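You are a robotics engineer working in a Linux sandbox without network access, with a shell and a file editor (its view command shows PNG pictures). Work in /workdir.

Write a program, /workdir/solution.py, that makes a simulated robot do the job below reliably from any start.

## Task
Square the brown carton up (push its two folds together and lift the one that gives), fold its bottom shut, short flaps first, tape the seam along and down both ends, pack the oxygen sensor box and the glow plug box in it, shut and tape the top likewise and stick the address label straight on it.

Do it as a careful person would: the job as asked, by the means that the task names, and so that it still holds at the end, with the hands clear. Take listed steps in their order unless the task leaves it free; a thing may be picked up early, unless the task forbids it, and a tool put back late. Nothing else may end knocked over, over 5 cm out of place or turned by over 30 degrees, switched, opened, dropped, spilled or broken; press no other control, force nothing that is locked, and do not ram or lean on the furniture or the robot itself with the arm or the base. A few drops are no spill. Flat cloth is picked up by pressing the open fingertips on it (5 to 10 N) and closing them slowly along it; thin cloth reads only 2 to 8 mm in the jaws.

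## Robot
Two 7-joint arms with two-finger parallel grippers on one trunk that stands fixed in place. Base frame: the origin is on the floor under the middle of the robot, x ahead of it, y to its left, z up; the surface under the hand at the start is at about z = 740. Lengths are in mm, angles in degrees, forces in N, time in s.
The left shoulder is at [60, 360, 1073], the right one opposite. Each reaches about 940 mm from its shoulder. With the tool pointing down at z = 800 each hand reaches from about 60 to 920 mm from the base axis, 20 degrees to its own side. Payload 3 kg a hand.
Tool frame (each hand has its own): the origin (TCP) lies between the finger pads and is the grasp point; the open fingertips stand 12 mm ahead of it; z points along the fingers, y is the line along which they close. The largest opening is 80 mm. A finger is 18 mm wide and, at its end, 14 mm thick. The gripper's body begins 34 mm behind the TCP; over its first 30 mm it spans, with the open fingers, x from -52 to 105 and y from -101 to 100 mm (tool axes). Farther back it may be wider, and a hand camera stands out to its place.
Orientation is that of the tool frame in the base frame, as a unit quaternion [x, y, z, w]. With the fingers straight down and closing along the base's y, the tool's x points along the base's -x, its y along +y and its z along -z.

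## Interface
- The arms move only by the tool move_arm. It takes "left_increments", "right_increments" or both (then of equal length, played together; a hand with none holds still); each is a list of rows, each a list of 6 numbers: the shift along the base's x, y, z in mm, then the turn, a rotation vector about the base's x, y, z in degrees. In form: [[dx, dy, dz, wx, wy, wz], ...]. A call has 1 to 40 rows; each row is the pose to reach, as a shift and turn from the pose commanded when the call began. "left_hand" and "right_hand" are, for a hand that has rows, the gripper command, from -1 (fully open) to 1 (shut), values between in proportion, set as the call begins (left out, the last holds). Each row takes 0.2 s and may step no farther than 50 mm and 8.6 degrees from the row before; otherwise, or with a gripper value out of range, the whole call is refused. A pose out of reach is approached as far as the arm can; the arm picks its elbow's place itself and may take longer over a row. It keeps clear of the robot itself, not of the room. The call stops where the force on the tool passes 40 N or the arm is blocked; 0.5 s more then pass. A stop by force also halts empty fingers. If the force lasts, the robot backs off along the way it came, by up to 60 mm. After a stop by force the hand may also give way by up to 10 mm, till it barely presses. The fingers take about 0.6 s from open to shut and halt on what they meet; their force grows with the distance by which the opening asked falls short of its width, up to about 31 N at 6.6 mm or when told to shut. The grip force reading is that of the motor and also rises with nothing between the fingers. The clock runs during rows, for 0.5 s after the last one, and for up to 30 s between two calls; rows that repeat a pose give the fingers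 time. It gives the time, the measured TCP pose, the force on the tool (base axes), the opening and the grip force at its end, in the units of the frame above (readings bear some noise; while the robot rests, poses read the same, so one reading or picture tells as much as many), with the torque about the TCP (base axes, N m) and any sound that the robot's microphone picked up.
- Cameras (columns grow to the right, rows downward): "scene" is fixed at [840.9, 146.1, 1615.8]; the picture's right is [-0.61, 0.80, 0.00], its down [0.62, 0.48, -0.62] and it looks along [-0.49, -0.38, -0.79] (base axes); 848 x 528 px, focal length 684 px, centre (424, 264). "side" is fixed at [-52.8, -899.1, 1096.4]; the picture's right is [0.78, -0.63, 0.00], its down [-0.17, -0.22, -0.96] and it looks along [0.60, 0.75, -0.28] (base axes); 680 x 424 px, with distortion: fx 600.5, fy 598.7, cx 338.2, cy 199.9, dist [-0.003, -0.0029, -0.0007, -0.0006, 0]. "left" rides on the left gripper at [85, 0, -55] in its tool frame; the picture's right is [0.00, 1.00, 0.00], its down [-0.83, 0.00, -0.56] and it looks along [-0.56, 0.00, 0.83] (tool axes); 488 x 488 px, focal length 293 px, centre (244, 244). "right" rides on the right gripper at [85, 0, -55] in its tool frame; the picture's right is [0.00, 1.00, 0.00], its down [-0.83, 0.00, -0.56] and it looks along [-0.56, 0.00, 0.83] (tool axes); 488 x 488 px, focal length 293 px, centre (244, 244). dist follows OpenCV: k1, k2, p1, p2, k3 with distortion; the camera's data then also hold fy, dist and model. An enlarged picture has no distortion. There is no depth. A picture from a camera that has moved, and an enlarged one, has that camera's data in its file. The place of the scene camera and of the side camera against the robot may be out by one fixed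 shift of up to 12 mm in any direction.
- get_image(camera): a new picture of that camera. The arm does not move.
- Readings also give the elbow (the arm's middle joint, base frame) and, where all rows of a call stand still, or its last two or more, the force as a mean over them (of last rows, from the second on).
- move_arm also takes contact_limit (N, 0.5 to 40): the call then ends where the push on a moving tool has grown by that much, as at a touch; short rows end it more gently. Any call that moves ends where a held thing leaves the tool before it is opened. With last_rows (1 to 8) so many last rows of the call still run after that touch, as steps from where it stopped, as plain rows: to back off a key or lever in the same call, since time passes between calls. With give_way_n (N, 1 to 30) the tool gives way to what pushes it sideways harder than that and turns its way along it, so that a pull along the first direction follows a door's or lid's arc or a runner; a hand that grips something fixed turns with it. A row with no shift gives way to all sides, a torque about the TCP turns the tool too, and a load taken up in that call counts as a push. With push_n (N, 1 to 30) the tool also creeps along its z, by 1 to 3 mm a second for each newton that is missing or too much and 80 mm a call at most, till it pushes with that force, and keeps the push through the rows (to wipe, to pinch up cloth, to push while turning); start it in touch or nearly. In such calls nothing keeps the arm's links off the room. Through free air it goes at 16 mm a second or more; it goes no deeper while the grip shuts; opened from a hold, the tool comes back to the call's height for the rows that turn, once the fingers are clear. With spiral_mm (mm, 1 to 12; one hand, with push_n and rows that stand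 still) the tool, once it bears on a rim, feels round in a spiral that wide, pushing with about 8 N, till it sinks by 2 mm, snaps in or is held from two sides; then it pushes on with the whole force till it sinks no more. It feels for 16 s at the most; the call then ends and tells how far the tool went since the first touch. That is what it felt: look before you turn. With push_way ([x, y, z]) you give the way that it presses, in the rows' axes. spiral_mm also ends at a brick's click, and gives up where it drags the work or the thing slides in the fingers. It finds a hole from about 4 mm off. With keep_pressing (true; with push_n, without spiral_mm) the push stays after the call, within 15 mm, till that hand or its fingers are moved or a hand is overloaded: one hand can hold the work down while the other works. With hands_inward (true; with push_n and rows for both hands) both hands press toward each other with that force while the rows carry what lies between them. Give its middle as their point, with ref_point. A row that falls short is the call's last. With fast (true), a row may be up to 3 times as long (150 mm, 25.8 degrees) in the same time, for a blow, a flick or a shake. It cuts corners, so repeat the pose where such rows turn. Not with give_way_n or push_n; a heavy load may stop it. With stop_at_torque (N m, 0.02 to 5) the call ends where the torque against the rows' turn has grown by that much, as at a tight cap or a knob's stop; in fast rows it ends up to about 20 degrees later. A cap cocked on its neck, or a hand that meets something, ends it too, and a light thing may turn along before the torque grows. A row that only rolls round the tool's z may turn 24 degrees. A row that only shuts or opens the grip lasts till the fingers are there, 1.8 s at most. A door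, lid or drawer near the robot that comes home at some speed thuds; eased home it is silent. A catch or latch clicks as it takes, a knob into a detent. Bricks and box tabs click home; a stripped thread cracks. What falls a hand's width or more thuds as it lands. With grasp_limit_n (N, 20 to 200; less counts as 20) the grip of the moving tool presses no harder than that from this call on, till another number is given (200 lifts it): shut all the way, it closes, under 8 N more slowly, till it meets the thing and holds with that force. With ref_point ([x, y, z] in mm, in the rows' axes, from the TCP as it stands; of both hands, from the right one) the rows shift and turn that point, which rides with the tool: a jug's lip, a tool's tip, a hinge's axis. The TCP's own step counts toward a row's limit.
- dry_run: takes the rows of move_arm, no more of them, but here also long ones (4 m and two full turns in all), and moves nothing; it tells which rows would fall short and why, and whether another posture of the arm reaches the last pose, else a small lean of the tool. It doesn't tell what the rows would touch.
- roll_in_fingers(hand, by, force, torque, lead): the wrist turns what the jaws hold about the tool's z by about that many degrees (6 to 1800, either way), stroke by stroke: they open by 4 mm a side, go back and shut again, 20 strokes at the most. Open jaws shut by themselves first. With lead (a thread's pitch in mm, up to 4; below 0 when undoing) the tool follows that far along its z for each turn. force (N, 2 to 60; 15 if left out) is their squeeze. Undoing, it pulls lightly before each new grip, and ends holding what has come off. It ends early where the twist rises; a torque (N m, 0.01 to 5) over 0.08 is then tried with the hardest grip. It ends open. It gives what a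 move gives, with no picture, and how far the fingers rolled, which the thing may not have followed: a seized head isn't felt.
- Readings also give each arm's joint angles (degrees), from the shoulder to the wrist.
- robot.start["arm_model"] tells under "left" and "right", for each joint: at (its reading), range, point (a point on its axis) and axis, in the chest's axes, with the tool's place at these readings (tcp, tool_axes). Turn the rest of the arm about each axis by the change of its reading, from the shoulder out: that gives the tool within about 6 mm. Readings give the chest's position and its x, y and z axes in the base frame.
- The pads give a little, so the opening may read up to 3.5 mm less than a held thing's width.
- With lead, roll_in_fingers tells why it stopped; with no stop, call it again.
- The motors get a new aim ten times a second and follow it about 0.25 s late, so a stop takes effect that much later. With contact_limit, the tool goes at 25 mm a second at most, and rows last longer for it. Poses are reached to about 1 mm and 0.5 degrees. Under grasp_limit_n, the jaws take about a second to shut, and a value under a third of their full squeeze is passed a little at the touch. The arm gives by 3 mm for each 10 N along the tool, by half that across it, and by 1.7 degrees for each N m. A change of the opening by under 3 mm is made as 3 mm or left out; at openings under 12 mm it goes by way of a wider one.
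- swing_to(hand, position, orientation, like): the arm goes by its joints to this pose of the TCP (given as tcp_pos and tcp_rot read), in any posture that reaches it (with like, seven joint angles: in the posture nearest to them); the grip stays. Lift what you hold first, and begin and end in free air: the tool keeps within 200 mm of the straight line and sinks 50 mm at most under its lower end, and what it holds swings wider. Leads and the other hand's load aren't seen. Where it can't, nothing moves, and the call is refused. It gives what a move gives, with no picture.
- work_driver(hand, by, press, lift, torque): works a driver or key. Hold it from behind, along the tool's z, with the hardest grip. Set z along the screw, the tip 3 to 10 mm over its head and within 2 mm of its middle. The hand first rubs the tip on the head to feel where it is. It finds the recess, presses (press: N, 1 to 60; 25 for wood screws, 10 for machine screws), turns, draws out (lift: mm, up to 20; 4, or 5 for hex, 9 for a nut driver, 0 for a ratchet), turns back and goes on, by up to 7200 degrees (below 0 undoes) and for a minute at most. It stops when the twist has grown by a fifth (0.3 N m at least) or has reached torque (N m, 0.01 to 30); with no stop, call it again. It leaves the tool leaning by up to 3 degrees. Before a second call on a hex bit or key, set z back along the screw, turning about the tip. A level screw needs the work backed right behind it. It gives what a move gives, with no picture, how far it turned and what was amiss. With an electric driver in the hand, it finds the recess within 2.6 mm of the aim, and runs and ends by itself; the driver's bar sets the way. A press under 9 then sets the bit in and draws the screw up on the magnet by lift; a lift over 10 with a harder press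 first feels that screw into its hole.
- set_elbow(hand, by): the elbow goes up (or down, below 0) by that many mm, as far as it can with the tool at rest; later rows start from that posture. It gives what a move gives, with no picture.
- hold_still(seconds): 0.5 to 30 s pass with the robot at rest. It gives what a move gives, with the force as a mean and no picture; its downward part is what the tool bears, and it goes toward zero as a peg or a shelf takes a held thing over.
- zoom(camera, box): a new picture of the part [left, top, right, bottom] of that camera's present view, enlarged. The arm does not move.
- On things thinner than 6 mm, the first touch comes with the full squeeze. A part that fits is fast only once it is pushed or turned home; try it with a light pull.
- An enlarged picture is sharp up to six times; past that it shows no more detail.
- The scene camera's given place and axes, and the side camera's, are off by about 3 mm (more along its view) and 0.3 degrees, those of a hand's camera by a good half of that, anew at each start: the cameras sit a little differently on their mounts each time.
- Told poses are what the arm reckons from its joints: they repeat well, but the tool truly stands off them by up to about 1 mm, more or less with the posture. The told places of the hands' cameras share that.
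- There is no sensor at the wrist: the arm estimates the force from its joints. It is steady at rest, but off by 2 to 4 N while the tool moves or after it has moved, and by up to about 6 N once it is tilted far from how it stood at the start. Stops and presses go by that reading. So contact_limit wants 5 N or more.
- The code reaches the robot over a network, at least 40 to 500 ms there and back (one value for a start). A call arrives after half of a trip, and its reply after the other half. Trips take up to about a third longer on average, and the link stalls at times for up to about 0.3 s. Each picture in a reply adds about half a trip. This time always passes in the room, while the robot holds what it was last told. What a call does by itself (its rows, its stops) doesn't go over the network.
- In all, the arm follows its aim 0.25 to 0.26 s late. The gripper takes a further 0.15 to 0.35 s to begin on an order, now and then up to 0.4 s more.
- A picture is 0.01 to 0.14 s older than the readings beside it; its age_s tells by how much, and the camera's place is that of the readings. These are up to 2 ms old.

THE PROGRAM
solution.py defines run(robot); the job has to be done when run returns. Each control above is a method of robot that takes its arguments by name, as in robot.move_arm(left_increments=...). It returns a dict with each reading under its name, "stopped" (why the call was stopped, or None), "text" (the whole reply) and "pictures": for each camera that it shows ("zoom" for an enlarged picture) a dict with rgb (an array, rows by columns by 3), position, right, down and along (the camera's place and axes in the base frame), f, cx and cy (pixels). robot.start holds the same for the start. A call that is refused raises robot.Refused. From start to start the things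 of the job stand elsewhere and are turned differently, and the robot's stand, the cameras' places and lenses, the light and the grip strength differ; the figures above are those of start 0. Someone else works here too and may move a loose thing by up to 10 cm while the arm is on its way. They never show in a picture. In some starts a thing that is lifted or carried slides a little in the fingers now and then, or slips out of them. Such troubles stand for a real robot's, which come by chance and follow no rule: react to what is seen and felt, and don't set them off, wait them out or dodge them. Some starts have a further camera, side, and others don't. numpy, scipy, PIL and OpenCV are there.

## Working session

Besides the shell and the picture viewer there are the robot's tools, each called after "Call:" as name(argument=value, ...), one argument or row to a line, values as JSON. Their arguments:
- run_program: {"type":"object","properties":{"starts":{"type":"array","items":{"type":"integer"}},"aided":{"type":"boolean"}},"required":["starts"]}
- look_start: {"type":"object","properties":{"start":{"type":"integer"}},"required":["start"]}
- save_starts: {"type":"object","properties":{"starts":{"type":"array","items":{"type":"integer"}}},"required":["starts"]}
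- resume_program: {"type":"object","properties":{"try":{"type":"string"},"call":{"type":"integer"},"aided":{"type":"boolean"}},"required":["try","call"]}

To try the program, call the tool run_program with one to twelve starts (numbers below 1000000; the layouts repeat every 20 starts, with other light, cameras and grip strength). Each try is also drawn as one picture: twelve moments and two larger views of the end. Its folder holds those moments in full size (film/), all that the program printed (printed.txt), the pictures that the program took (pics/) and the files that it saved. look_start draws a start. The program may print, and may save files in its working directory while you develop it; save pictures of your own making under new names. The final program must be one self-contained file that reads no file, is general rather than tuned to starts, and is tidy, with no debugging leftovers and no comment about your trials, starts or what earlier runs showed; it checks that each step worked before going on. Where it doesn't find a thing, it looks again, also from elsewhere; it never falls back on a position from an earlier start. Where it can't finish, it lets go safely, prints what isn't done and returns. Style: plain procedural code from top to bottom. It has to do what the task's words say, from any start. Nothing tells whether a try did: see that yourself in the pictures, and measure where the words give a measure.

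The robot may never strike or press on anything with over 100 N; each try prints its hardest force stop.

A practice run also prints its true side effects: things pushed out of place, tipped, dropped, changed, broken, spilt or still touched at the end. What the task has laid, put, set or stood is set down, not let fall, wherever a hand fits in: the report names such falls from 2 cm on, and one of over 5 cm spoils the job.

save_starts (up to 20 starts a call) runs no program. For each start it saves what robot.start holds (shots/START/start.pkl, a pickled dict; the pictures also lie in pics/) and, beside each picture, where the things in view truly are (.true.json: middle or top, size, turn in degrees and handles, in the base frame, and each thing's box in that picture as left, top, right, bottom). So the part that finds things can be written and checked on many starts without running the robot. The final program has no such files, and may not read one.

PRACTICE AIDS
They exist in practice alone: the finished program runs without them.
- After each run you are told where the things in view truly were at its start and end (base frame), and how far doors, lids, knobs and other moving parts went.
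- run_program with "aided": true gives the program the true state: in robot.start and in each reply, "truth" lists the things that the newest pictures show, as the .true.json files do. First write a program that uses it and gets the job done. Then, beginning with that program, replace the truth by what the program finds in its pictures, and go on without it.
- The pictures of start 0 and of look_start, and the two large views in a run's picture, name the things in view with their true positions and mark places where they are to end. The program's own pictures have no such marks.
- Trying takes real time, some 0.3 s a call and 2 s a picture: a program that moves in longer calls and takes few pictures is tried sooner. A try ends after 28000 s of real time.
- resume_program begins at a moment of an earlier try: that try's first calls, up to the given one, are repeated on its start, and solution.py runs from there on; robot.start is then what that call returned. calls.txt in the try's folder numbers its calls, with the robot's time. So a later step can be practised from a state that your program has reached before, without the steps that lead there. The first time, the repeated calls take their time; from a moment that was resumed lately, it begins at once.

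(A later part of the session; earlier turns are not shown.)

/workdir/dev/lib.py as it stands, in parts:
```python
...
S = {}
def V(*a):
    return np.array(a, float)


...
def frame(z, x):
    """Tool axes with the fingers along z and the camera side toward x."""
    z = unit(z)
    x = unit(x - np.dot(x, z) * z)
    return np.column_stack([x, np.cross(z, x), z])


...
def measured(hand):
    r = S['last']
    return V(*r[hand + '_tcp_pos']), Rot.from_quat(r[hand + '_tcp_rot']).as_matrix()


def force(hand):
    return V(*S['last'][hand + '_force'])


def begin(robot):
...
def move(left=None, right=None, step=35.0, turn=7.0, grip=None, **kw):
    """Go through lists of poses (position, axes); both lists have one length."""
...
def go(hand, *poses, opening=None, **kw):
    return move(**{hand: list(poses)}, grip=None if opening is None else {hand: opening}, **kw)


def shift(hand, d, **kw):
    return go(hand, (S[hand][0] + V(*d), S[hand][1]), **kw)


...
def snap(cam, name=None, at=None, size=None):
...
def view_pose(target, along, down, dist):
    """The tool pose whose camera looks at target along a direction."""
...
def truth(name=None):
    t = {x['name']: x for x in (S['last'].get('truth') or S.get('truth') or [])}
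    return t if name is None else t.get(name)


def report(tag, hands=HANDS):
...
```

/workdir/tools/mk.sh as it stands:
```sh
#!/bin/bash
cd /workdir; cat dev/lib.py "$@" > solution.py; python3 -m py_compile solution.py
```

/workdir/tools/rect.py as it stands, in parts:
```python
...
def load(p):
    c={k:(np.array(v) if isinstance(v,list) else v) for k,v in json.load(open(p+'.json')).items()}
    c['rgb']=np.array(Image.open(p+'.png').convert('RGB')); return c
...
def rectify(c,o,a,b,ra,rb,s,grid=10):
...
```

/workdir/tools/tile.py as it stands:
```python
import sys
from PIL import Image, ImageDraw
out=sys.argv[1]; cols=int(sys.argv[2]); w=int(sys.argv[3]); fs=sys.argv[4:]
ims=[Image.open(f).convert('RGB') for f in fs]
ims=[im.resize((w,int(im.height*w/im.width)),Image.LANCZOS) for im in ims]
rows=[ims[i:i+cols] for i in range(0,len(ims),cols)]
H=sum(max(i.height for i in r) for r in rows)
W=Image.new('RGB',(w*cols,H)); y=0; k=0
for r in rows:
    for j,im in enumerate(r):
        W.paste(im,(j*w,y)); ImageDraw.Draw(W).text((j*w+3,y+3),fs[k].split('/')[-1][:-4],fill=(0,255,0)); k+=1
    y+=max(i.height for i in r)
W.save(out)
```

```bash
cd /workdir; cut -c1-130 runs/006_start4/printed.txt | grep -v "^  stopped: stopped in row .* changed" | awk 'NR<=62' | awk '/trial|up|stop/ || NR%3==0'; python3 tools/tile.py out/t.png 2 600 runs/006_start4/v01*.png runs/006_start4/v05*.png
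```

```text
trial 0 0 742 742
1 Fl [0.  4.1 0.8] Fr [-1.3 -3.6  1.9] pr [ 370.2 -460.5  753.8] a 2.0 [371.0, -162.0, 742.0] 0
4 Fl [-0.9 10.6  2.9] Fr [ -1.5 -12.3   1.4] pr [ 369.9 -458.2  754. ] a 2.0 [371.0, -160.0, 742.0] 0
7 Fl [-0.6 16.8  4.4] Fr [ -1.3 -19.4   1.9] pr [ 370.  -455.7  754.2] a 2.1 [371.0, -157.0, 742.0] 0
10 Fl [-0.8 23.9  9.1] Fr [ -0.8 -26.5   2.4] pr [ 370.8 -453.2  754.4] a 2.1 [371.0, -155.0, 742.0] 0
trial 18 -15 745 745
0 Fl [-0.2  2.8  3.8] Fr [-0.9 -1.  -1. ] pr [ 369.7 -449.7  757. ] a 2.0 [372.0, -150.0, 742.0] 0
3 Fl [-0.4  5.4  4.4] Fr [-2.  -5.2 -1. ] pr [ 370.6 -446.3  757. ] a 2.0 [372.0, -149.0, 742.0] 0
6 Fl [-0.5  9.6  5.5] Fr [ -1.9 -10.   -1.1] pr [ 370.3 -443.7  757.4] a 2.0 [372.0, -146.0, 742.0] 0
9 Fl [ 0.1 12.4  7.5] Fr [ -2.3 -15.2   2.9] pr [ 370.2 -440.4  757. ] a 2.0 [373.0, -143.0, 742.0] 0
12 Fl [ 0.  14.9  9.3] Fr [ -1.3 -18.3   2.2] pr [ 369.9 -437.1  757.2] a 2.0 [373.0, -140.0, 742.0] 0
  stopped: stopped in row 4 (left hand): the force on the tool passed its limit at 84 N (the readings are from after the stop); th
trial 18 0 745 750
2 Fl [0.8 2.1 0.7] Fr [-1.8 -0.7  2.3] pr [ 369.8 -418.6  776.4] a 2.0 [371.0, -136.0, 742.0] 0
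5 Fl [0.9 2.1 0.8] Fr [-1.6  0.   1.3] pr [ 369.9 -414.2  776.5] a 2.0 [371.0, -136.0, 742.0] 0
8 Fl [1.  2.1 0.7] Fr [-0.8 -0.8  1.3] pr [ 369.9 -409.5  776.4] a 2.0 [371.0, -136.0, 742.0] 0
11 Fl [1.  2.2 0.6] Fr [-0.5 -1.4  1.9] pr [ 369.5 -405.3  776.4] a 2.0 [371.0, -136.0, 742.0] 0
up Fl [0.8 2.1 0.9] Fr [-0.8 -0.6  2.2] pr [ 368.7 -401.7  779.7] a 2.0 [371.0, -136.0, 742.0] 0
up Fl [1.  2.1 0.7] Fr [-0.5  0.1  1.6] pr [ 369.5 -401.   782.7] a 2.0 [371.0, -136.0, 742.0] 0
up Fl [0.9 2.  0.7] Fr [-0.6  0.8  1.9] pr [ 369.7 -401.   784.9] a 2.0 [371.0, -136.0, 742.0] 0
up Fl [0.9 1.8 0.9] Fr [-1.1  0.9  1.9] pr [ 369.7 -401.   788.2] a 2.0 [371.0, -136.0, 742.0] 0
up Fl [1.2 1.8 0.7] Fr [0.  1.7 0.9] pr [ 369.1 -400.4  791.5] a 2.0 [371.0, -136.0, 742.0] 0
up Fl [1.  1.7 0.7] Fr [-0.8  1.7  0.5] pr [ 368.8 -400.2  794.1] a 2.0 [371.0, -136.0, 742.0] 0
trial 0 0 742 742
2 Fl [-0.2  5.3  2.4] Fr [-3.1 -6.1  1.7] pr [ 370.3 -430.7  754.9] a 2.0 [371.0, -132.0, 742.0] 0
5 Fl [ 0.1 11.4  2.4] Fr [ -2.4 -13.5   2.5] pr [ 370.3 -428.2  754.8] a 2.0 [371.0, -130.0, 742.0] 0
8 Fl [ 0.8 19.6  3.9] Fr [ -2.2 -19.    1.5] pr [ 370.3 -425.2  755.5] a 2.1 [370.0, -127.0, 742.0] 0
```

View /workdir/out/t.png

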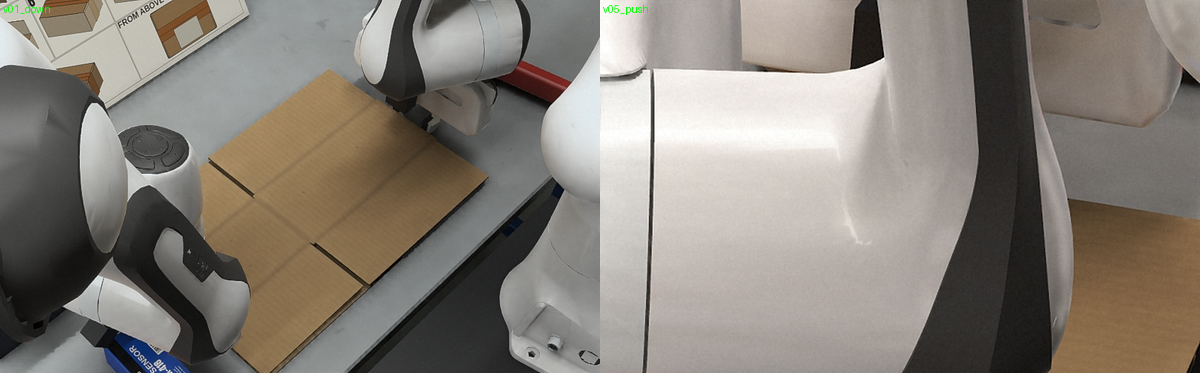

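```bash
cd /workdir
cat > dev/e2.py <<'E'
def tip_pose(tip, R):
    return tip - R @ V(0,0,12), R
def ang():
    t=truth()
    for n in ('brown carton left wall','brown carton right wall'):
        if n in t: return t[n]['now']
    return 180-t['brown carton back wall']['now']
def line(tag):
    c=truth('brown carton') or {}
    print(tag,'Fl',force('left'),'Fr',force('right'),'pr',measured('right')[0],'a',ang(),c.get('centre'),c.get('tilt'))
def run(robot):
    begin(robot)
    c=V(*truth('brown carton')['centre'])
    yl=c[1]+120; yr=c[1]-290
    RL=frame(-Z, Y); RR=frame(-Z,-Y)
    pl=V(370,yl+9+6,742); pr=V(370,yr-9-8,742)
    move(left=tip_pose(pl+V(0,0,100),RL),right=tip_pose(pr+V(0,0,100),RR),grip={'left':40,'right':40})
    move(left=tip_pose(pl,RL),right=tip_pose(pr,RR),step=15)
    shift('left',(0,-8,0),step=3)
    shift('right',(0,20,0),contact_limit=6); line('touch')
    L0=measured('left')[0]; R0=measured('right')[0]
    print(L0,R0)
    def poses(a,pre):
        d=V(0,170*(np.cos(np.radians(2))-np.cos(np.radians(a))),170*(np.sin(np.radians(a))-np.sin(np.radians(2))))
        return (L0-Y*pre,RL),(R0+d+Y*pre,RR)
    for a,pre in ((2,6),(6,6),(12,5),(20,3),(30,1),(40,0),(50,-1),(58,-1)):
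        l,r=poses(a,pre); move(left=l,right=r,step=5); line('a%d'%a)
    snap('scene','a',at=(370,-250,800),size=450)
    snap('right','a')
    for a in (54,50,46,42,38,30,20):
        l,r=poses(a,-2); move(left=l,right=r,step=5); line('back%d'%a)
    shift('right',(0,-30,30)); line('off')
    S['last']=robot.hold_still(seconds=10); line('10s')
    snap('scene','rel',at=(370,-250,800),size=450)
E
tools/mk.sh dev/e2.py
```

```text
(no output)
```

Call:
run_program(
  starts=[4],
  aided=true,
)

```text
start 4: the program ran to its end; ended at 48 s after 24 calls; force stops 0; side effects: none; picture: runs/007_start4/film.png
truly, at the start (base frame, mm): brown carton middle [370.0, -165.0, 742.0], turned -90.0 degrees; oxygen sensor box middle [310.0, 40.0, 760.0], turned -2.0 degrees; brown carton inside top [325.0, -165.0, 828.0], turned -90.0 degrees; glow plug box middle [283.0, 150.0, 757.0], turned -118.0 degrees; address label middle [485.0, 90.0, 815.0], turned -90.0 degrees; brown carton back top flap middle [464.0, -335.0, 752.0], turned to 0.0 degrees (shut 90.0, open 0.0); leaflet middle [769.0, -250.0, 873.0], turned -90.0 degrees; brown carton back wall middle [370.0, -335.0, 752.0], turned to 178.0 degrees (shut 90.0, open 0.0); red tape gun middle [384.0, -586.0, 769.0], turned 10.0 degrees; brown carton front top flap middle [464.0, -165.0, 742.0], turned to 0.0 degrees (shut 90.0, open 0.0); label feeder middle [511.0, 90.0, 777.0], turned -90.0 degrees; brown carton left top flap middle [460.0, -130.0, 749.0], turned to 0.0 degrees (shut 90.0, open 0.0); brown carton back bottom flap middle [276.0, -335.0, 752.0], turned to 0.0 degrees (shut 90.0, open 0.0); brown carton left wall middle [370.0, -130.0, 749.0], turned to 2.0 degrees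 (shut 90.0, open 0.0); brown carton front bottom flap middle [276.0, -165.0, 742.0], turned to 0.0 degrees (shut 90.0, open 0.0)
truly, at the end (base frame, mm): brown carton middle [370.0, -163.0, 742.0], turned -90.0 degrees; oxygen sensor box middle [310.0, 40.0, 760.0], turned -2.0 degrees; brown carton inside top [325.0, -164.0, 828.0], turned -90.0 degrees; glow plug box middle [283.0, 150.0, 757.0], turned -118.0 degrees; address label middle [485.0, 90.0, 815.0], turned -90.0 degrees; brown carton left wall middle [370.0, -125.0, 769.0], turned to 16.1 degrees (shut 90.0, open 0.0); red tape gun middle [384.0, -586.0, 769.0], turned 10.0 degrees; brown carton left top flap middle [460.0, -124.0, 769.0], turned to 0.0 degrees (shut 90.0, open 0.0); brown carton left bottom flap middle [280.0, -125.0, 769.0], turned to 0.0 degrees (shut 90.0, open 0.0); brown carton right wall middle [370.0, -366.0, 765.0], turned to 16.1 degrees (shut 90.0, open 0.0); brown carton front top flap middle [464.0, -163.0, 742.0], turned to 0.0 degrees (shut 90.0, open 0.0); brown carton front bottom flap middle [276.0, -164.0, 742.0], turned to 0.0 degrees (shut 90.0, open 0.0); brown carton back wall middle [370.0, -327.0, 793.0], turned to 163.9 degrees (shut 90.0, open 0.0); brown carton right bottom flap middle [280.0, -366.0, 765.0], turned to -0.0 degrees (shut 90.0, open 0.0); brown carton right top flap middle [460.0, -365.0, 765.0], turned to -0.0 degrees (shut 90.0, open 0.0); brown carton back bottom flap middle [276.0, -327.0, 793.0], turned to 0.0 degrees (shut 90.0, open 0.0)
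truly, parts that move: brown carton back top flap turns from 90 (shut) to 0 (open) degrees: 0 at the start, 0 to 0 on the way, 0 at the end; brown carton back wall turns from 90 (shut) to 0 (open) degrees: 178 at the start, 122.4 to 178 on the way, 163.9 at the end; brown carton front top flap turns from 90 (shut) to 0 (open) degrees: 0 at the start, 0 to 0 on the way, 0 at the end; brown carton left top flap turns from 90 (shut) to 0 (open) degrees: 0 at the start, 0 to 0 on the way, 0 at the end; brown carton back bottom flap turns from 90 (shut) to 0 (open) degrees: 0 at the start, 0 to 0 on the way, 0 at the end; brown carton left wall turns from 90 (shut) to 0 (open) degrees: 2 at the start, 2 to 57.7 on the way, 16.1 at the end; brown carton front bottom flap turns from 90 (shut) to 0 (open) degrees: 0 at the start, 0 to 0 on the way, 0 at the end; brown carton left bottom flap turns from 90 (shut) to 0 (open) degrees: 0 at the start, 0 to 0 on the way, 0 at the end
  stopped: stopped in row 1 (right hand): the force on the tool changed by as much as was asked; the commanded pose now lies on the row's line, as far along as the tool got
touch Fl [ 0.1 -0.1  0.7] Fr [-1.7 -1.   1.7] pr [ 370.1 -464.7  753.8] a 2.0 [370.0, -166.0, 742.0] 0
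[370.2 -36.8 753.9] [ 370.1 -464.7  753.8]
a2 Fl [-1.3 13.2  4.6] Fr [ -1.9 -15.9   1.8] pr [ 370.2 -463.6  754.2] a 2.0 [371.0, -165.0, 742.0] 0
a6 Fl [-1.4 15.2  4.1] Fr [ -3.8 -17.5   1.2] pr [ 370.5 -462.2  766.3] a 6.0 [371.0, -165.0, 742.0] 0
a12 Fl [-0.3 13.3  3.7] Fr [ -2.9 -13.7   0.1] pr [ 370.1 -459.8  783.7] a 11.8 [371.0, -164.0, 742.0] 0
a20 Fl [-0.3  9.7  3. ] Fr [ -1.3 -10.2   1.7] pr [ 370.5 -453.8  806.2] a 19.8 [371.0, -164.0, 742.0] 0
a30 Fl [0.3 5.1 1.2] Fr [-0.6 -7.1  1.3] pr [ 369.5 -442.4  833.6] a 29.8 [370.0, -165.0, 742.0] 0
a40 Fl [-0.5  4.3  1.8] Fr [-1.2 -5.3  2.3] pr [ 370.2 -426.1  857.8] a 39.7 [371.0, -165.0, 742.0] 0
a50 Fl [-0.1  3.8 -0.5] Fr [-0.9 -3.5  2. ] pr [ 370.5 -405.4  879.2] a 49.7 [371.0, -164.0, 742.0] 0
a58 Fl [-2.6 15.4 10.8] Fr [ -1.2 -12.8   4.9] pr [ 369.9 -388.6  893.5] a 57.6 [371.0, -166.0, 742.0] 0
back54 Fl [-0.4  6.   7.9] Fr [-0.8 -5.   3.8] pr [ 370.  -397.9  886.6] a 53.8 [371.0, -166.0, 742.0] 0
back50 Fl [-0.7  3.2  2.6] Fr [-1.7 -0.8  1.1] pr [ 370.5 -406.1  878.5] a 49.8 [371.0, -165.0, 742.0] 0
back46 Fl [-1.9  2.2  2.6] Fr [-1.1  0.6  2. ] pr [ 370.3 -414.2  870.2] a 45.8 [371.0, -165.0, 742.0] 0
back42 Fl [-2.   2.1  2.2] Fr [-0.7  0.3  2.2] pr [ 370.6 -422.7  861.4] a 41.4 [371.0, -165.0, 742.0] 0
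back38 Fl [-2.1  2.5  2.6] Fr [0.2 0.9 1.4] pr [ 369.5 -430.4  853.2] a 37.1 [370.0, -164.0, 742.0] 0
back30 Fl [-1.8  1.6  2. ] Fr [-0.3 -0.2  2.7] pr [ 369.7 -444.3  832.8] a 26.6 [370.0, -164.0, 742.0] 0
back20 Fl [-1.4  0.7  1.4] Fr [-1.4 -0.5  2.3] pr [ 370.  -455.9  806.2] a 16.1 [370.0, -163.0, 742.0] 0
off Fl [-1.6  1.4  1.5] Fr [-1.1  1.2  0.9] pr [ 370.5 -486.1  836.3] a 16.1 [370.0, -163.0, 742.0] 0
10s Fl [-1.7  1.5  1.5] Fr [-1.1  1.4  1. ] pr [ 370.3 -486.2  836.3] a 16.1 [370.0, -163.0, 742.0] 0
```

```bash
cd /workdir
cat > dev/e3.py <<'E'
def run(robot):
    begin(robot)
    P=V(450,100,1000)
    go('left',(P,frame(-Z,-X)),opening=40)
    go('right',view_pose(P+V(0,0,60),Y,X,420)); report('r')
    snap('right','side',at=P+V(0,0,80),size=300)
    print(json.dumps([np.asarray(a).tolist() for a in measured('left')]))
    go('left',(P,frame(-Z,-Y)),opening=0)
    snap('right','front',at=P+V(0,0,80),size=300)
    snap('right','tips',at=P+V(0,0,20),size=110)
    print(json.dumps([np.asarray(a).tolist() for a in measured('left')]))
    go('left',(P,frame(-Z,-Y)),opening=80)
    snap('right','open',at=P+V(0,0,20),size=200)
E
tools/mk.sh dev/e3.py
```

```text
(no output)
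```

Call:
run_program(
  starts=[4],
)

```text
start 4: the program ran to its end; ended at 14 s after 8 calls; force stops 0; side effects: none; picture: runs/008_start4/film.png
truly, at the start (base frame, mm): brown carton middle [370.0, -165.0, 742.0], turned -90.0 degrees; oxygen sensor box middle [310.0, 40.0, 760.0], turned -2.0 degrees; brown carton inside top [325.0, -165.0, 828.0], turned -90.0 degrees; glow plug box middle [283.0, 150.0, 757.0], turned -118.0 degrees; address label middle [485.0, 90.0, 815.0], turned -90.0 degrees; brown carton back top flap middle [464.0, -335.0, 752.0], turned to 0.0 degrees (shut 90.0, open 0.0); leaflet middle [769.0, -250.0, 873.0], turned -90.0 degrees; brown carton back wall middle [370.0, -335.0, 752.0], turned to 178.0 degrees (shut 90.0, open 0.0); red tape gun middle [384.0, -586.0, 769.0], turned 10.0 degrees; brown carton front top flap middle [464.0, -165.0, 742.0], turned to 0.0 degrees (shut 90.0, open 0.0); label feeder middle [511.0, 90.0, 777.0], turned -90.0 degrees; brown carton left top flap middle [460.0, -130.0, 749.0], turned to 0.0 degrees (shut 90.0, open 0.0); brown carton back bottom flap middle [276.0, -335.0, 752.0], turned to 0.0 degrees (shut 90.0, open 0.0); brown carton left wall middle [370.0, -130.0, 749.0], turned to 2.0 degrees (shut 90.0, open 0.0); brown carton front bottom flap middle [276.0, -165.0, 742.0], turned to 0.0 degrees (shut 90.0, open 0.0)
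truly, at the end (base frame, mm): brown carton middle [370.0, -165.0, 742.0], turned -90.0 degrees; oxygen sensor box middle [310.0, 40.0, 760.0], turned -2.0 degrees; brown carton inside top [325.0, -165.0, 828.0], turned -90.0 degrees; glow plug box middle [283.0, 150.0, 757.0], turned -118.0 degrees; address label middle [485.0, 90.0, 815.0], turned -90.0 degrees; label feeder middle [511.0, 90.0, 777.0], turned -90.0 degrees; brown carton front top flap middle [464.0, -165.0, 742.0], turned to 0.0 degrees (shut 90.0, open 0.0); brown carton left top flap middle [460.0, -130.0, 749.0], turned to 0.0 degrees (shut 90.0, open 0.0); brown carton back top flap middle [464.0, -335.0, 752.0], turned to 0.0 degrees (shut 90.0, open 0.0); brown carton left wall middle [370.0, -130.0, 749.0], turned to 2.0 degrees (shut 90.0, open 0.0); brown carton back wall middle [370.0, -335.0, 752.0], turned to 178.0 degrees (shut 90.0, open 0.0); leaflet middle [769.0, -250.0, 873.0], turned -90.0 degrees; brown carton left bottom flap middle [280.0, -130.0, 749.0], turned to 0.0 degrees (shut 90.0, open 0.0); brown carton front bottom flap middle [276.0, -165.0, 742.0], turned to 0.0 degrees (shut 90.0, open 0.0); brown carton back bottom flap middle [276.0, -335.0, 752.0], turned to 0.0 degrees (shut 90.0, open 0.0)
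truly, parts that move: brown carton back top flap turns from 90 (shut) to 0 (open) degrees: 0 at the start, 0 to 0 on the way, 0 at the end; brown carton back wall turns from 90 (shut) to 0 (open) degrees: 178 at the start, 178 to 178 on the way, 178 at the end; brown carton front top flap turns from 90 (shut) to 0 (open) degrees: 0 at the start, 0 to 0 on the way, 0 at the end; brown carton left top flap turns from 90 (shut) to 0 (open) degrees: 0 at the start, 0 to 0 on the way, 0 at the end; brown carton back bottom flap turns from 90 (shut) to 0 (open) degrees: 0 at the start, 0 to 0 on the way, 0 at the end; brown carton left wall turns from 90 (shut) to 0 (open) degrees: 2 at the start, 2 to 2 on the way, 2 at the end; brown carton front bottom flap turns from 90 (shut) to 0 (open) degrees: 0 at the start, 0 to 0 on the way, 0 at the end; brown carton left bottom flap turns from 90 (shut) to 0 (open) degrees: 0 at the start, 0 to 0 on the way, 0 at the end
r t=6 | l p[ 450.  100. 1000.] F[ 1.1  0.3 -1.1] o39.9 | r p[ 489. -227. 1061.] F[1.8 1.1 4.5] o80.2 
[[449.8, 100.4, 1000.3], [[-1.0, 0.0, 0.0], [0.0, 1.0, 0.0], [0.0, 0.0, -1.0]]]
[[450.3, 100.7, 1000.0], [[0.002825833620918116, -0.9999949985245646, -0.0014204190236119655], [-0.9999869961638683, -0.002831835391440419, 0.004241251169094883], [-0.004245252349443085, 0.0014084154825673573, -0.9999899970491294]]]
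```

```bash
cd /workdir; python3 - <<'E'
import sys; sys.path.insert(0,'tools')
from rect import *
X,Y,Z=np.eye(3)
d='runs/008_start4/'
i1=rectify(load(d+'v01_side'),[450,100,1000],X,Z,(-130,100),(-30,220),2.4)
i2=rectify(load(d+'v02_front'),[450,100,1000],X,Z,(-115,115),(-30,220),2.4)
i3=rectify(load(d+'v04_open'),[450,100,1000],X,Z,(0,100),(-25,100),4.8)
Image.fromarray(np.hstack([i1[:600],i2[:600],i3[:600]])).save('out/t.png')
E
```

```text
(no output)
```

View /workdir/out/t.png

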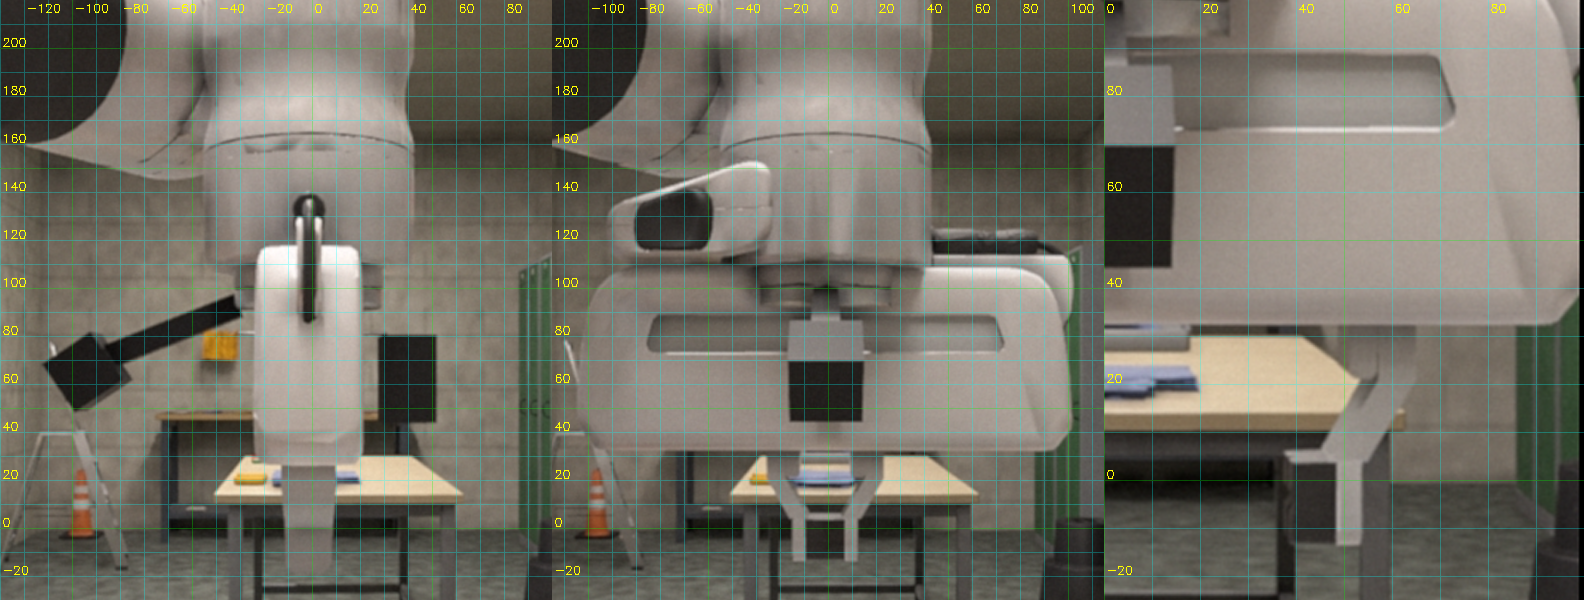

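```bash
cd /workdir
cat > dev/e2.py <<'E'
def ang():
    t=truth()
    for n in ('brown carton left wall','brown carton right wall'):
        if n in t: return t[n]['now']
    return 180-t['brown carton back wall']['now']
def line(tag):
    c=truth('brown carton') or {}
    print(tag,'Fl',force('left'),'Fr',force('right'),'a',ang(),c.get('centre'),c.get('tilt'),c.get('yaw'))
def sq_poses(O,s,a,pre,slide,tau,gap=0):
    ar=np.radians(a); t=np.radians(tau)
    n=V(-np.sin(ar),np.cos(ar))
    zt=-1.5+9*np.sin(t)*2
    sl=min(-3.5*np.sin(ar),(zt*n[1]-3.5)/-n[0] if a>45 else 0)
    for bx,bz in ((43,58),(43,93)):
        b=V(bx*np.cos(t)-bz*np.sin(t),bx*np.sin(t)+bz*np.cos(t))
        if a>30: sl=min(sl,((zt+b[1])*n[1]-3.5)/-n[0]-b[0])
    RL=frame(-Z*np.cos(t)+s*np.sin(t),-s)
    L=O+s*(sl+slide+pre-gap)+Z*zt-RL@V(-9,0,12)
    sr=240+170*np.cos(ar)+3.5*np.sin(ar)+max(0,-9*np.cos(ar))
    RR=frame(-Z,s)
    R=O+s*(sr+slide-pre+gap)+Z*(170*np.sin(ar)-7.4)-RR@V(-9,0,12)
    return (L,RL),(R,RR)
def run(robot):
    begin(robot)
    c=V(*truth('brown carton')['centre']); s=-Y
    O=V(c[0],c[1]+120,743.5)
    l,r=sq_poses(O,s,2,0,0,0,7)
    move(left=(l[0]+100*Z,l[1]),right=(r[0]+100*Z,r[1]),grip={'left':40,'right':40})
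    move(left=l,right=r,step=15)
    def P(a,gap=0):
        return sq_poses(O,s,a,np.interp(a,[2,8,20,40],[7,7,3,0.5]),np.interp(a,[15,70],[0,95]),np.interp(a,[35,75],[0,26]),gap)
    l,r=P(2); move(left=l,right=r,step=3); line('sq')
    prev=2
    for a in (8,20,40,60,75,90,100,110,118):
        ps=[P(b) for b in np.linspace(prev,a,7)[1:]]; prev=a
        move(left=[p[0] for p in ps],right=[p[1] for p in ps],step=8); line('a%d'%a)
    snap('scene','a',at=(370,-250,800),size=450)
    for a in (110,100,90,80,70):
        l,r=P(a); move(right=r,step=5); line('back%d'%a)
    shift('right',(0,-30,50)); line('off')
    shift('left',(0,20,100)); line('off')
    S['last']=robot.hold_still(seconds=20); line('20s')
    snap('scene','rel',at=(370,-250,800),size=450)
E
tools/mk.sh dev/e2.py
```

```text
(no output)
```

Call:
run_program(
  starts=[4],
  aided=true,
)

```text
start 4: the program ran to its end; ended at 62 s after 22 calls; force stops 0; side effects: none; picture: runs/009_start4/film.png
truly, at the start (base frame, mm): brown carton middle [370.0, -165.0, 742.0], turned -90.0 degrees; oxygen sensor box middle [310.0, 40.0, 760.0], turned -2.0 degrees; brown carton inside top [325.0, -165.0, 828.0], turned -90.0 degrees; glow plug box middle [283.0, 150.0, 757.0], turned -118.0 degrees; address label middle [485.0, 90.0, 815.0], turned -90.0 degrees; brown carton back top flap middle [464.0, -335.0, 752.0], turned to 0.0 degrees (shut 90.0, open 0.0); leaflet middle [769.0, -250.0, 873.0], turned -90.0 degrees; brown carton back wall middle [370.0, -335.0, 752.0], turned to 178.0 degrees (shut 90.0, open 0.0); red tape gun middle [384.0, -586.0, 769.0], turned 10.0 degrees; brown carton front top flap middle [464.0, -165.0, 742.0], turned to 0.0 degrees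 (shut 90.0, open 0.0); label feeder middle [511.0, 90.0, 777.0], turned -90.0 degrees; brown carton left top flap middle [460.0, -130.0, 749.0], turned to 0.0 degrees (shut 90.0, open 0.0); brown carton back bottom flap middle [276.0, -335.0, 752.0], turned to 0.0 degrees (shut 90.0, open 0.0); brown carton left wall middle [370.0, -130.0, 749.0], turned to 2.0 degrees (shut 90.0, open 0.0); brown carton front bottom flap middle [276.0, -165.0, 742.0], turned to 0.0 degrees (shut 90.0, open 0.0)
truly, at the end (base frame, mm): brown carton middle [371.0, -226.0, 742.0], turned -90.0 degrees; oxygen sensor box middle [306.0, 70.0, 760.0], turned 20.0 degrees; brown carton inside top [326.0, -226.0, 828.0], turned -90.0 degrees; glow plug box middle [283.0, 150.0, 757.0], turned -118.0 degrees; address label middle [485.0, 90.0, 815.0], turned -90.0 degrees; brown carton left wall middle [371.0, -157.0, 812.0], turned to 51.9 degrees (shut 90.0, open 0.0); brown carton left bottom flap middle [281.0, -157.0, 812.0], turned to 0.0 degrees (shut 90.0, open 0.0); brown carton left top flap middle [461.0, -157.0, 812.0], turned to 0.0 degrees (shut 90.0, open 0.0); brown carton back wall middle [371.0, -331.0, 879.0], turned to 128.1 degrees (shut 90.0, open 0.0); brown carton right wall middle [371.0, -400.0, 810.0], turned to 51.9 degrees (shut 90.0, open 0.0); brown carton right bottom flap middle [281.0, -400.0, 809.0], turned to 0.0 degrees (shut 90.0, open 0.0); brown carton right top flap middle [461.0, -400.0, 809.0], turned to 0.0 degrees (shut 90.0, open 0.0); brown carton back bottom flap middle [277.0, -331.0, 879.0], turned to 0.1 degrees (shut 90.0, open 0.0); brown carton back top flap middle [465.0, -331.0, 879.0], turned to 0.1 degrees (shut 90.0, open 0.0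); label feeder middle [511.0, 90.0, 777.0], turned -90.0 degrees; red tape gun middle [384.0, -586.0, 769.0], turned 10.0 degrees
truly, parts that move: brown carton back top flap turns from 90 (shut) to 0 (open) degrees: 0 at the start, 0 to 0.1 on the way, 0.1 at the end; brown carton back wall turns from 90 (shut) to 0 (open) degrees: 178 at the start, 63.2 to 178 on the way, 128.1 at the end; brown carton front top flap turns from 90 (shut) to 0 (open) degrees: 0 at the start, 0 to 0.4 on the way, 0.4 at the end; brown carton left top flap turns from 90 (shut) to 0 (open) degrees: 0 at the start, 0 to 0 on the way, 0 at the end; brown carton back bottom flap turns from 90 (shut) to 0 (open) degrees: 0 at the start, 0 to 0.1 on the way, 0.1 at the end; brown carton left wall turns from 90 (shut) to 0 (open) degrees: 2 at the start, 2 to 116.8 on the way, 51.9 at the end; brown carton front bottom flap turns from 90 (shut) to 0 (open) degrees: 0 at the start, -0.1 to 0.1 on the way, 0 at the end; brown carton left bottom flap turns from 90 (shut) to 0 (open) degrees: 0 at the start, 0 to 0 on the way, 0 at the end
sq Fl [-0.2 19.1  6.9] Fr [ -1.  -18.9   3.3] a 2.3 [370.0, -165.0, 742.0] 0 -90.0
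a8 Fl [-0.1 19.5  7.2] Fr [ -1.4 -20.2   2.1] a 7.9 [371.0, -164.0, 742.0] 0 -90.0
a20 Fl [-0.9 10.4  2.7] Fr [-3.3 -8.4  0.8] a 19.7 [370.0, -172.0, 742.0] 0 -90.0
a40 Fl [ 1.1  3.4 -1.6] Fr [-0.7 -4.5  2.1] a 38.0 [370.0, -206.0, 743.0] 0 -90.0
a60 Fl [ 1.4  4.1 -0.9] Fr [-0.3 -4.2  1. ] a 60.4 [370.0, -240.0, 745.0] 1 -90.0
a75 Fl [1.1 2.7 0.3] Fr [-1.3 -1.9  1.2] a 76.3 [370.0, -258.0, 746.0] 2 -90.0
a90 Fl [0.6 2.8 3.2] Fr [-1.9 -2.5  2. ] a 90.2 [370.0, -260.0, 742.0] 0 -90.0
a100 Fl [-1.   6.1 -0.5] Fr [-1.4 -6.   3.3] a 89.6 [370.0, -257.0, 767.0] 12 -90.0
a110 Fl [-0.2  3.1 -0.5] Fr [-1.3 -2.1  3.5] a 110.3 [371.0, -257.0, 744.0] 1 -90.0
a118 Fl [ 0.   1.9 -0.6] Fr [-3.3 -1.9  2.6] a 116.8 [370.0, -250.0, 746.0] 2 -90.0
back110 Fl [0.  0.4 0.8] Fr [-2.5 -0.6  1.6] a 100.8 [371.0, -233.0, 742.0] 0 -90.0
back100 Fl [-0.4  0.3  0.6] Fr [-1.1  0.6  0.2] a 88.7 [371.0, -227.0, 742.0] 0 -90.0
back90 Fl [-0.3  0.5  0.7] Fr [-1.   1.   1.9] a 78.8 [371.0, -226.0, 742.0] 0 -90.0
back80 Fl [-0.4  0.4  0.6] Fr [-1.7 -0.7  2. ] a 66.9 [371.0, -226.0, 742.0] 0 -90.0
back70 Fl [-0.4  0.3  0.7] Fr [-2.8  2.8  0.4] a 51.9 [371.0, -226.0, 742.0] 0 -90.0
off Fl [-0.5  0.4  0.2] Fr [-1.9  1.4 -0.6] a 51.9 [371.0, -226.0, 742.0] 0 -90.0
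off Fl [0.2 0.  0. ] Fr [-2.5  1.1 -0.2] a 51.9 [371.0, -226.0, 742.0] 0 -90.0
20s Fl [0.3 0.1 0. ] Fr [-2.5  1.1 -0.2] a 51.9 [371.0, -226.0, 742.0] 0 -90.0
```

```bash
cd /workdir; cat runs/009_start4/calls.txt | head -16 | tr '\n' ';'; cat > dev/common.py <<'E'
def ang():
    t=truth()
    for n in ('brown carton left wall','brown carton right wall'):
        if n in t: return t[n]['now']
    return 180-t['brown carton back wall']['now']
def line(tag):
    c=truth('brown carton') or {}
    print(tag,'Fl',force('left'),'Fr',force('right'),'a',ang(),c.get('centre'),c.get('tilt'),c.get('yaw'))
def wait(s):
    S['last']=S['robot'].hold_still(seconds=s)
E
cat > dev/e4.py <<'E'
def run(robot):
    begin(robot)
    line('start')
    for k in range(3):
        wait(10); line('held')
    for k in range(8):
        shift('right',(0,-12,1.5 if k<4 else 12)); line('r')
    shift('right',(0,-20,60)); line('off')
    for k in range(3):
        wait(10); line('free')
E
tools/mk.sh dev/common.py dev/e4.py
```

```text
1 3.3 s move_arm;2 5.5 s move_arm;3 7.4 s move_arm;4 9.4 s move_arm;5 11.5 s move_arm;6 14.5 s move_arm;7 16.5 s move_arm;8 18.6 s move_arm;9 20.6 s move_arm;10 22.7 s move_arm;11 24.7 s move_arm;12 26.8 s move_arm;13 27.1 s zoom;14 29.3 s move_arm;15 31.3 s move_arm;16 33.4 s move_arm;
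```

Call:
resume_program(
  try="009_start4",
  call=12,
  aided=true,
)

```text
start 4: the program ran to its end; ended at 102 s after 15 calls; force stops 0; side effects: none; picture: runs/010_start4/film.png
truly, at the start (base frame, mm): brown carton middle [370.0, -165.0, 742.0], turned -90.0 degrees; oxygen sensor box middle [310.0, 40.0, 760.0], turned -2.0 degrees; brown carton inside top [325.0, -165.0, 828.0], turned -90.0 degrees; glow plug box middle [283.0, 150.0, 757.0], turned -118.0 degrees; address label middle [485.0, 90.0, 815.0], turned -90.0 degrees; brown carton back top flap middle [464.0, -335.0, 752.0], turned to 0.0 degrees (shut 90.0, open 0.0); leaflet middle [769.0, -250.0, 873.0], turned -90.0 degrees; brown carton back wall middle [370.0, -335.0, 752.0], turned to 178.0 degrees (shut 90.0, open 0.0); red tape gun middle [384.0, -586.0, 769.0], turned 10.0 degrees; brown carton front top flap middle [464.0, -165.0, 742.0], turned to 0.0 degrees (shut 90.0, open 0.0); label feeder middle [511.0, 90.0, 777.0], turned -90.0 degrees; brown carton left top flap middle [460.0, -130.0, 749.0], turned to 0.0 degrees (shut 90.0, open 0.0); brown carton back bottom flap middle [276.0, -335.0, 752.0], turned to 0.0 degrees (shut 90.0, open 0.0); brown carton left wall middle [370.0, -130.0, 749.0], turned to 2.0 degrees (shut 90.0, open 0.0); brown carton front bottom flap middle [276.0, -165.0, 742.0], turned to 0.0 degrees (shut 90.0, open 0.0)
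truly, at the end (base frame, mm): brown carton middle [370.0, -245.0, 742.0], turned -90.0 degrees; oxygen sensor box middle [306.0, 69.0, 760.0], turned 20.0 degrees; brown carton inside top [326.0, -245.0, 828.0], turned -90.0 degrees; glow plug box middle [283.0, 150.0, 757.0], turned -118.0 degrees; address label middle [485.0, 90.0, 815.0], turned -90.0 degrees; brown carton left wall middle [370.0, -164.0, 819.0], turned to 61.5 degrees (shut 90.0, open 0.0); brown carton left bottom flap middle [280.0, -164.0, 819.0], turned to 0.0 degrees (shut 90.0, open 0.0); brown carton left top flap middle [460.0, -163.0, 819.0], turned to 0.0 degrees (shut 90.0, open 0.0); brown carton back wall middle [371.0, -326.0, 895.0], turned to 118.5 degrees (shut 90.0, open 0.0); brown carton back bottom flap middle [277.0, -326.0, 895.0], turned to 0.1 degrees (shut 90.0, open 0.0); brown carton back top flap middle [464.0, -326.0, 895.0], turned to 0.1 degrees (shut 90.0, open 0.0); brown carton right wall middle [371.0, -407.0, 818.0], turned to 61.5 degrees (shut 90.0, open 0.0); brown carton front bottom flap middle [277.0, -245.0, 742.0], turned to 0.0 degrees (shut 90.0, open 0.0); brown carton front top flap middle [464.0, -245.0, 742.0], turned to 0.4 degrees (shut 90.0, open 0.0); label feeder middle [511.0, 90.0, 777.0], turned -90.0 degrees; brown carton right bottom flap middle [281.0, -407.0, 817.0], turned to 0.0 degrees (shut 90.0, open 0.0)
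truly, parts that move: brown carton back top flap turns from 90 (shut) to 0 (open) degrees: 0 at the start, 0 to 0.1 on the way, 0.1 at the end; brown carton back wall turns from 90 (shut) to 0 (open) degrees: 178 at the start, 63.2 to 178 on the way, 118.5 at the end; brown carton front top flap turns from 90 (shut) to 0 (open) degrees: 0 at the start, 0 to 0.4 on the way, 0.4 at the end; brown carton left top flap turns from 90 (shut) to 0 (open) degrees: 0 at the start, 0 to 0 on the way, 0 at the end; brown carton back bottom flap turns from 90 (shut) to 0 (open) degrees: 0 at the start, 0 to 0.1 on the way, 0.1 at the end; brown carton left wall turns from 90 (shut) to 0 (open) degrees: 2 at the start, 2 to 116.8 on the way, 61.5 at the end; brown carton front bottom flap turns from 90 (shut) to 0 (open) degrees: 0 at the start, -0.1 to 0.1 on the way, 0 at the end; brown carton left bottom flap turns from 90 (shut) to 0 (open) degrees: 0 at the start, 0 to 0 on the way, 0 at the end
start Fl [ 0.   1.9 -0.6] Fr [-3.3 -1.9  2.6] a 116.8 [370.0, -250.0, 746.0] 2 -90.0
held Fl [ 0.   1.8 -0.3] Fr [-3.4 -1.7  2.6] a 116.7 [370.0, -250.0, 746.0] 2 -90.0
held Fl [ 0.   2.  -0.7] Fr [-3.4 -1.9  2.6] a 116.7 [370.0, -250.0, 746.0] 2 -90.0
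held Fl [ 0.1  2.  -0.5] Fr [-3.4 -1.9  2.7] a 116.7 [370.0, -250.0, 746.0] 2 -90.0
r Fl [-0.6  0.5  0.7] Fr [-1.9  0.   1.5] a 109.9 [370.0, -247.0, 742.0] 0 -90.0
r Fl [-0.6  0.4  0.7] Fr [-2.7 -1.3  1.2] a 105.2 [370.0, -247.0, 742.0] 0 -90.0
r Fl [-0.6  0.4  0.7] Fr [-2.8 -2.   1.9] a 100.5 [370.0, -247.0, 742.0] 0 -90.0
r Fl [-0.2  0.6  0.7] Fr [-2.5 -0.1  2.5] a 95.7 [370.0, -246.0, 742.0] 0 -90.0
r Fl [-0.2  0.3  0.7] Fr [-2.1  0.1  0.8] a 91.0 [370.0, -246.0, 742.0] 0 -90.0
r Fl [-0.2  0.4  0.7] Fr [-2.4  1.2 -1.4] a 85.1 [370.0, -245.0, 742.0] 0 -90.0
r Fl [-0.6  0.5  0.9] Fr [-1.7  1.7  0.5] a 64.8 [370.0, -245.0, 742.0] 0 -90.0
r Fl [-0.7  0.7  1. ] Fr [-0.9  0.2  0.5] a 61.5 [370.0, -245.0, 742.0] 0 -90.0
off Fl [0.4 1.3 0.8] Fr [-2.2  0.2  0.3] a 61.5 [370.0, -245.0, 742.0] 0 -90.0
free Fl [-0.1  1.5  0.8] Fr [-2.3  0.   0.4] a 61.5 [370.0, -245.0, 742.0] 0 -90.0
free Fl [0.1 1.5 0.7] Fr [-2.2  0.1  0.5] a 61.5 [370.0, -245.0, 742.0] 0 -90.0
free Fl [0.  1.5 0.6] Fr [-2.2  0.1  0.4] a 61.5 [370.0, -245.0, 742.0] 0 -90.0
```

```bash
cd /workdir; cat > dev/sq.py <<'E'
def sq_left(O,s,a,tau,inward):
    ar=np.radians(a); t=np.radians(tau)
    n=V(-np.sin(ar),np.cos(ar))
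    zt=-1.5
    sl=-3.5*np.sin(ar)
    for bx,bz in ((43,58),(43,93)):
        b=V(bx*np.cos(t)-bz*np.sin(t),bx*np.sin(t)+bz*np.cos(t))
        if a>30: sl=min(sl,((zt+18*np.sin(t)+b[1])*n[1]-3.5)/-n[0]-b[0])
    RL=frame(-Z*np.cos(t)+s*np.sin(t),-s)
    return O+s*(sl+inward)+Z*(zt+18*np.sin(t))-RL@V(-9,0,12),RL
def sq_right(O,s,a,tau,inward,down):
    ar=np.radians(a); t=np.radians(tau)
    H=V(240+170*np.cos(ar),170*np.sin(ar))
    out=V(np.cos(t),np.sin(t)); f=V(np.sin(t),-np.cos(t)); n=V(np.sin(ar),-np.cos(ar))
    lam=max(3.5*n@out,3.5*out[1])
    if a>90: lam=max(lam,(3.5-7.4*f@n)/(out@n))
    T=H+7.4*f+(lam-inward)*out
    RR=frame(s*f[0]+Z*f[1],s)
    return O+s*T[0]+Z*(T[1]-down)-RR@V(-9,0,12),RR
def sq_poses(O,s,a,gap=0):
    pre=np.interp(a,[2,8,20,40],[6,6,3,0.7])-gap
    O=O+s*np.interp(a,[15,85],[0,150])
    return (sq_left(O,s,a,np.interp(a,[45,75],[0,12]),pre),
            sq_right(O,s,a,np.interp(a,[25,85],[0,32]),pre,np.interp(a,[70,95],[0,2.0])))
E
cat > dev/e2.py <<'E'
def run(robot):
    begin(robot)
    c=V(*truth('brown carton')['centre']); s=-Y
    O=V(c[0],c[1]+120,743.5)
    P=lambda a,gap=0: sq_poses(O,s,a,gap)
    l,r=P(2,13)
    move(left=(l[0]+100*Z,l[1]),right=(r[0]+100*Z,r[1]),grip={'left':40,'right':40})
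    move(left=l,right=r,step=15)
    l,r=P(2); move(left=l,right=r,step=3); line('sq')
    prev=2
    for a in (8,20,40,60,75,90,98):
        ps=[P(b) for b in np.linspace(prev,a,7)[1:]]; prev=a
        move(left=[p[0] for p in ps],right=[p[1] for p in ps],step=8); line('a%d'%a)
    shift('left',(0,30,10)); line('lo')
    shift('left',(0,100,200)); line('lo')
    for a in (110,125,140):
        ps=[P(b) for b in np.linspace(prev,a,7)[1:]]; prev=a
        move(right=[p[1] for p in ps],step=8); line('a%d'%a)
    snap('scene','a',at=(370,-300,800),size=450)
    wait(1)
    for a in (125,110,100,90,80):
        ps=[P(b,2) for b in np.linspace(prev,a,4)[1:]]; prev=a
        move(right=[(p[1][0]+Z*3,p[1][1]) for p in ps],step=8); line('back%d'%a)
    shift('right',(0,-30,50)); line('off')
    wait(20); line('20s')
    snap('scene','rel',at=(370,-300,800),size=450)
E
tools/mk.sh dev/common.py dev/sq.py dev/e2.py
```

```text
(no output)
```

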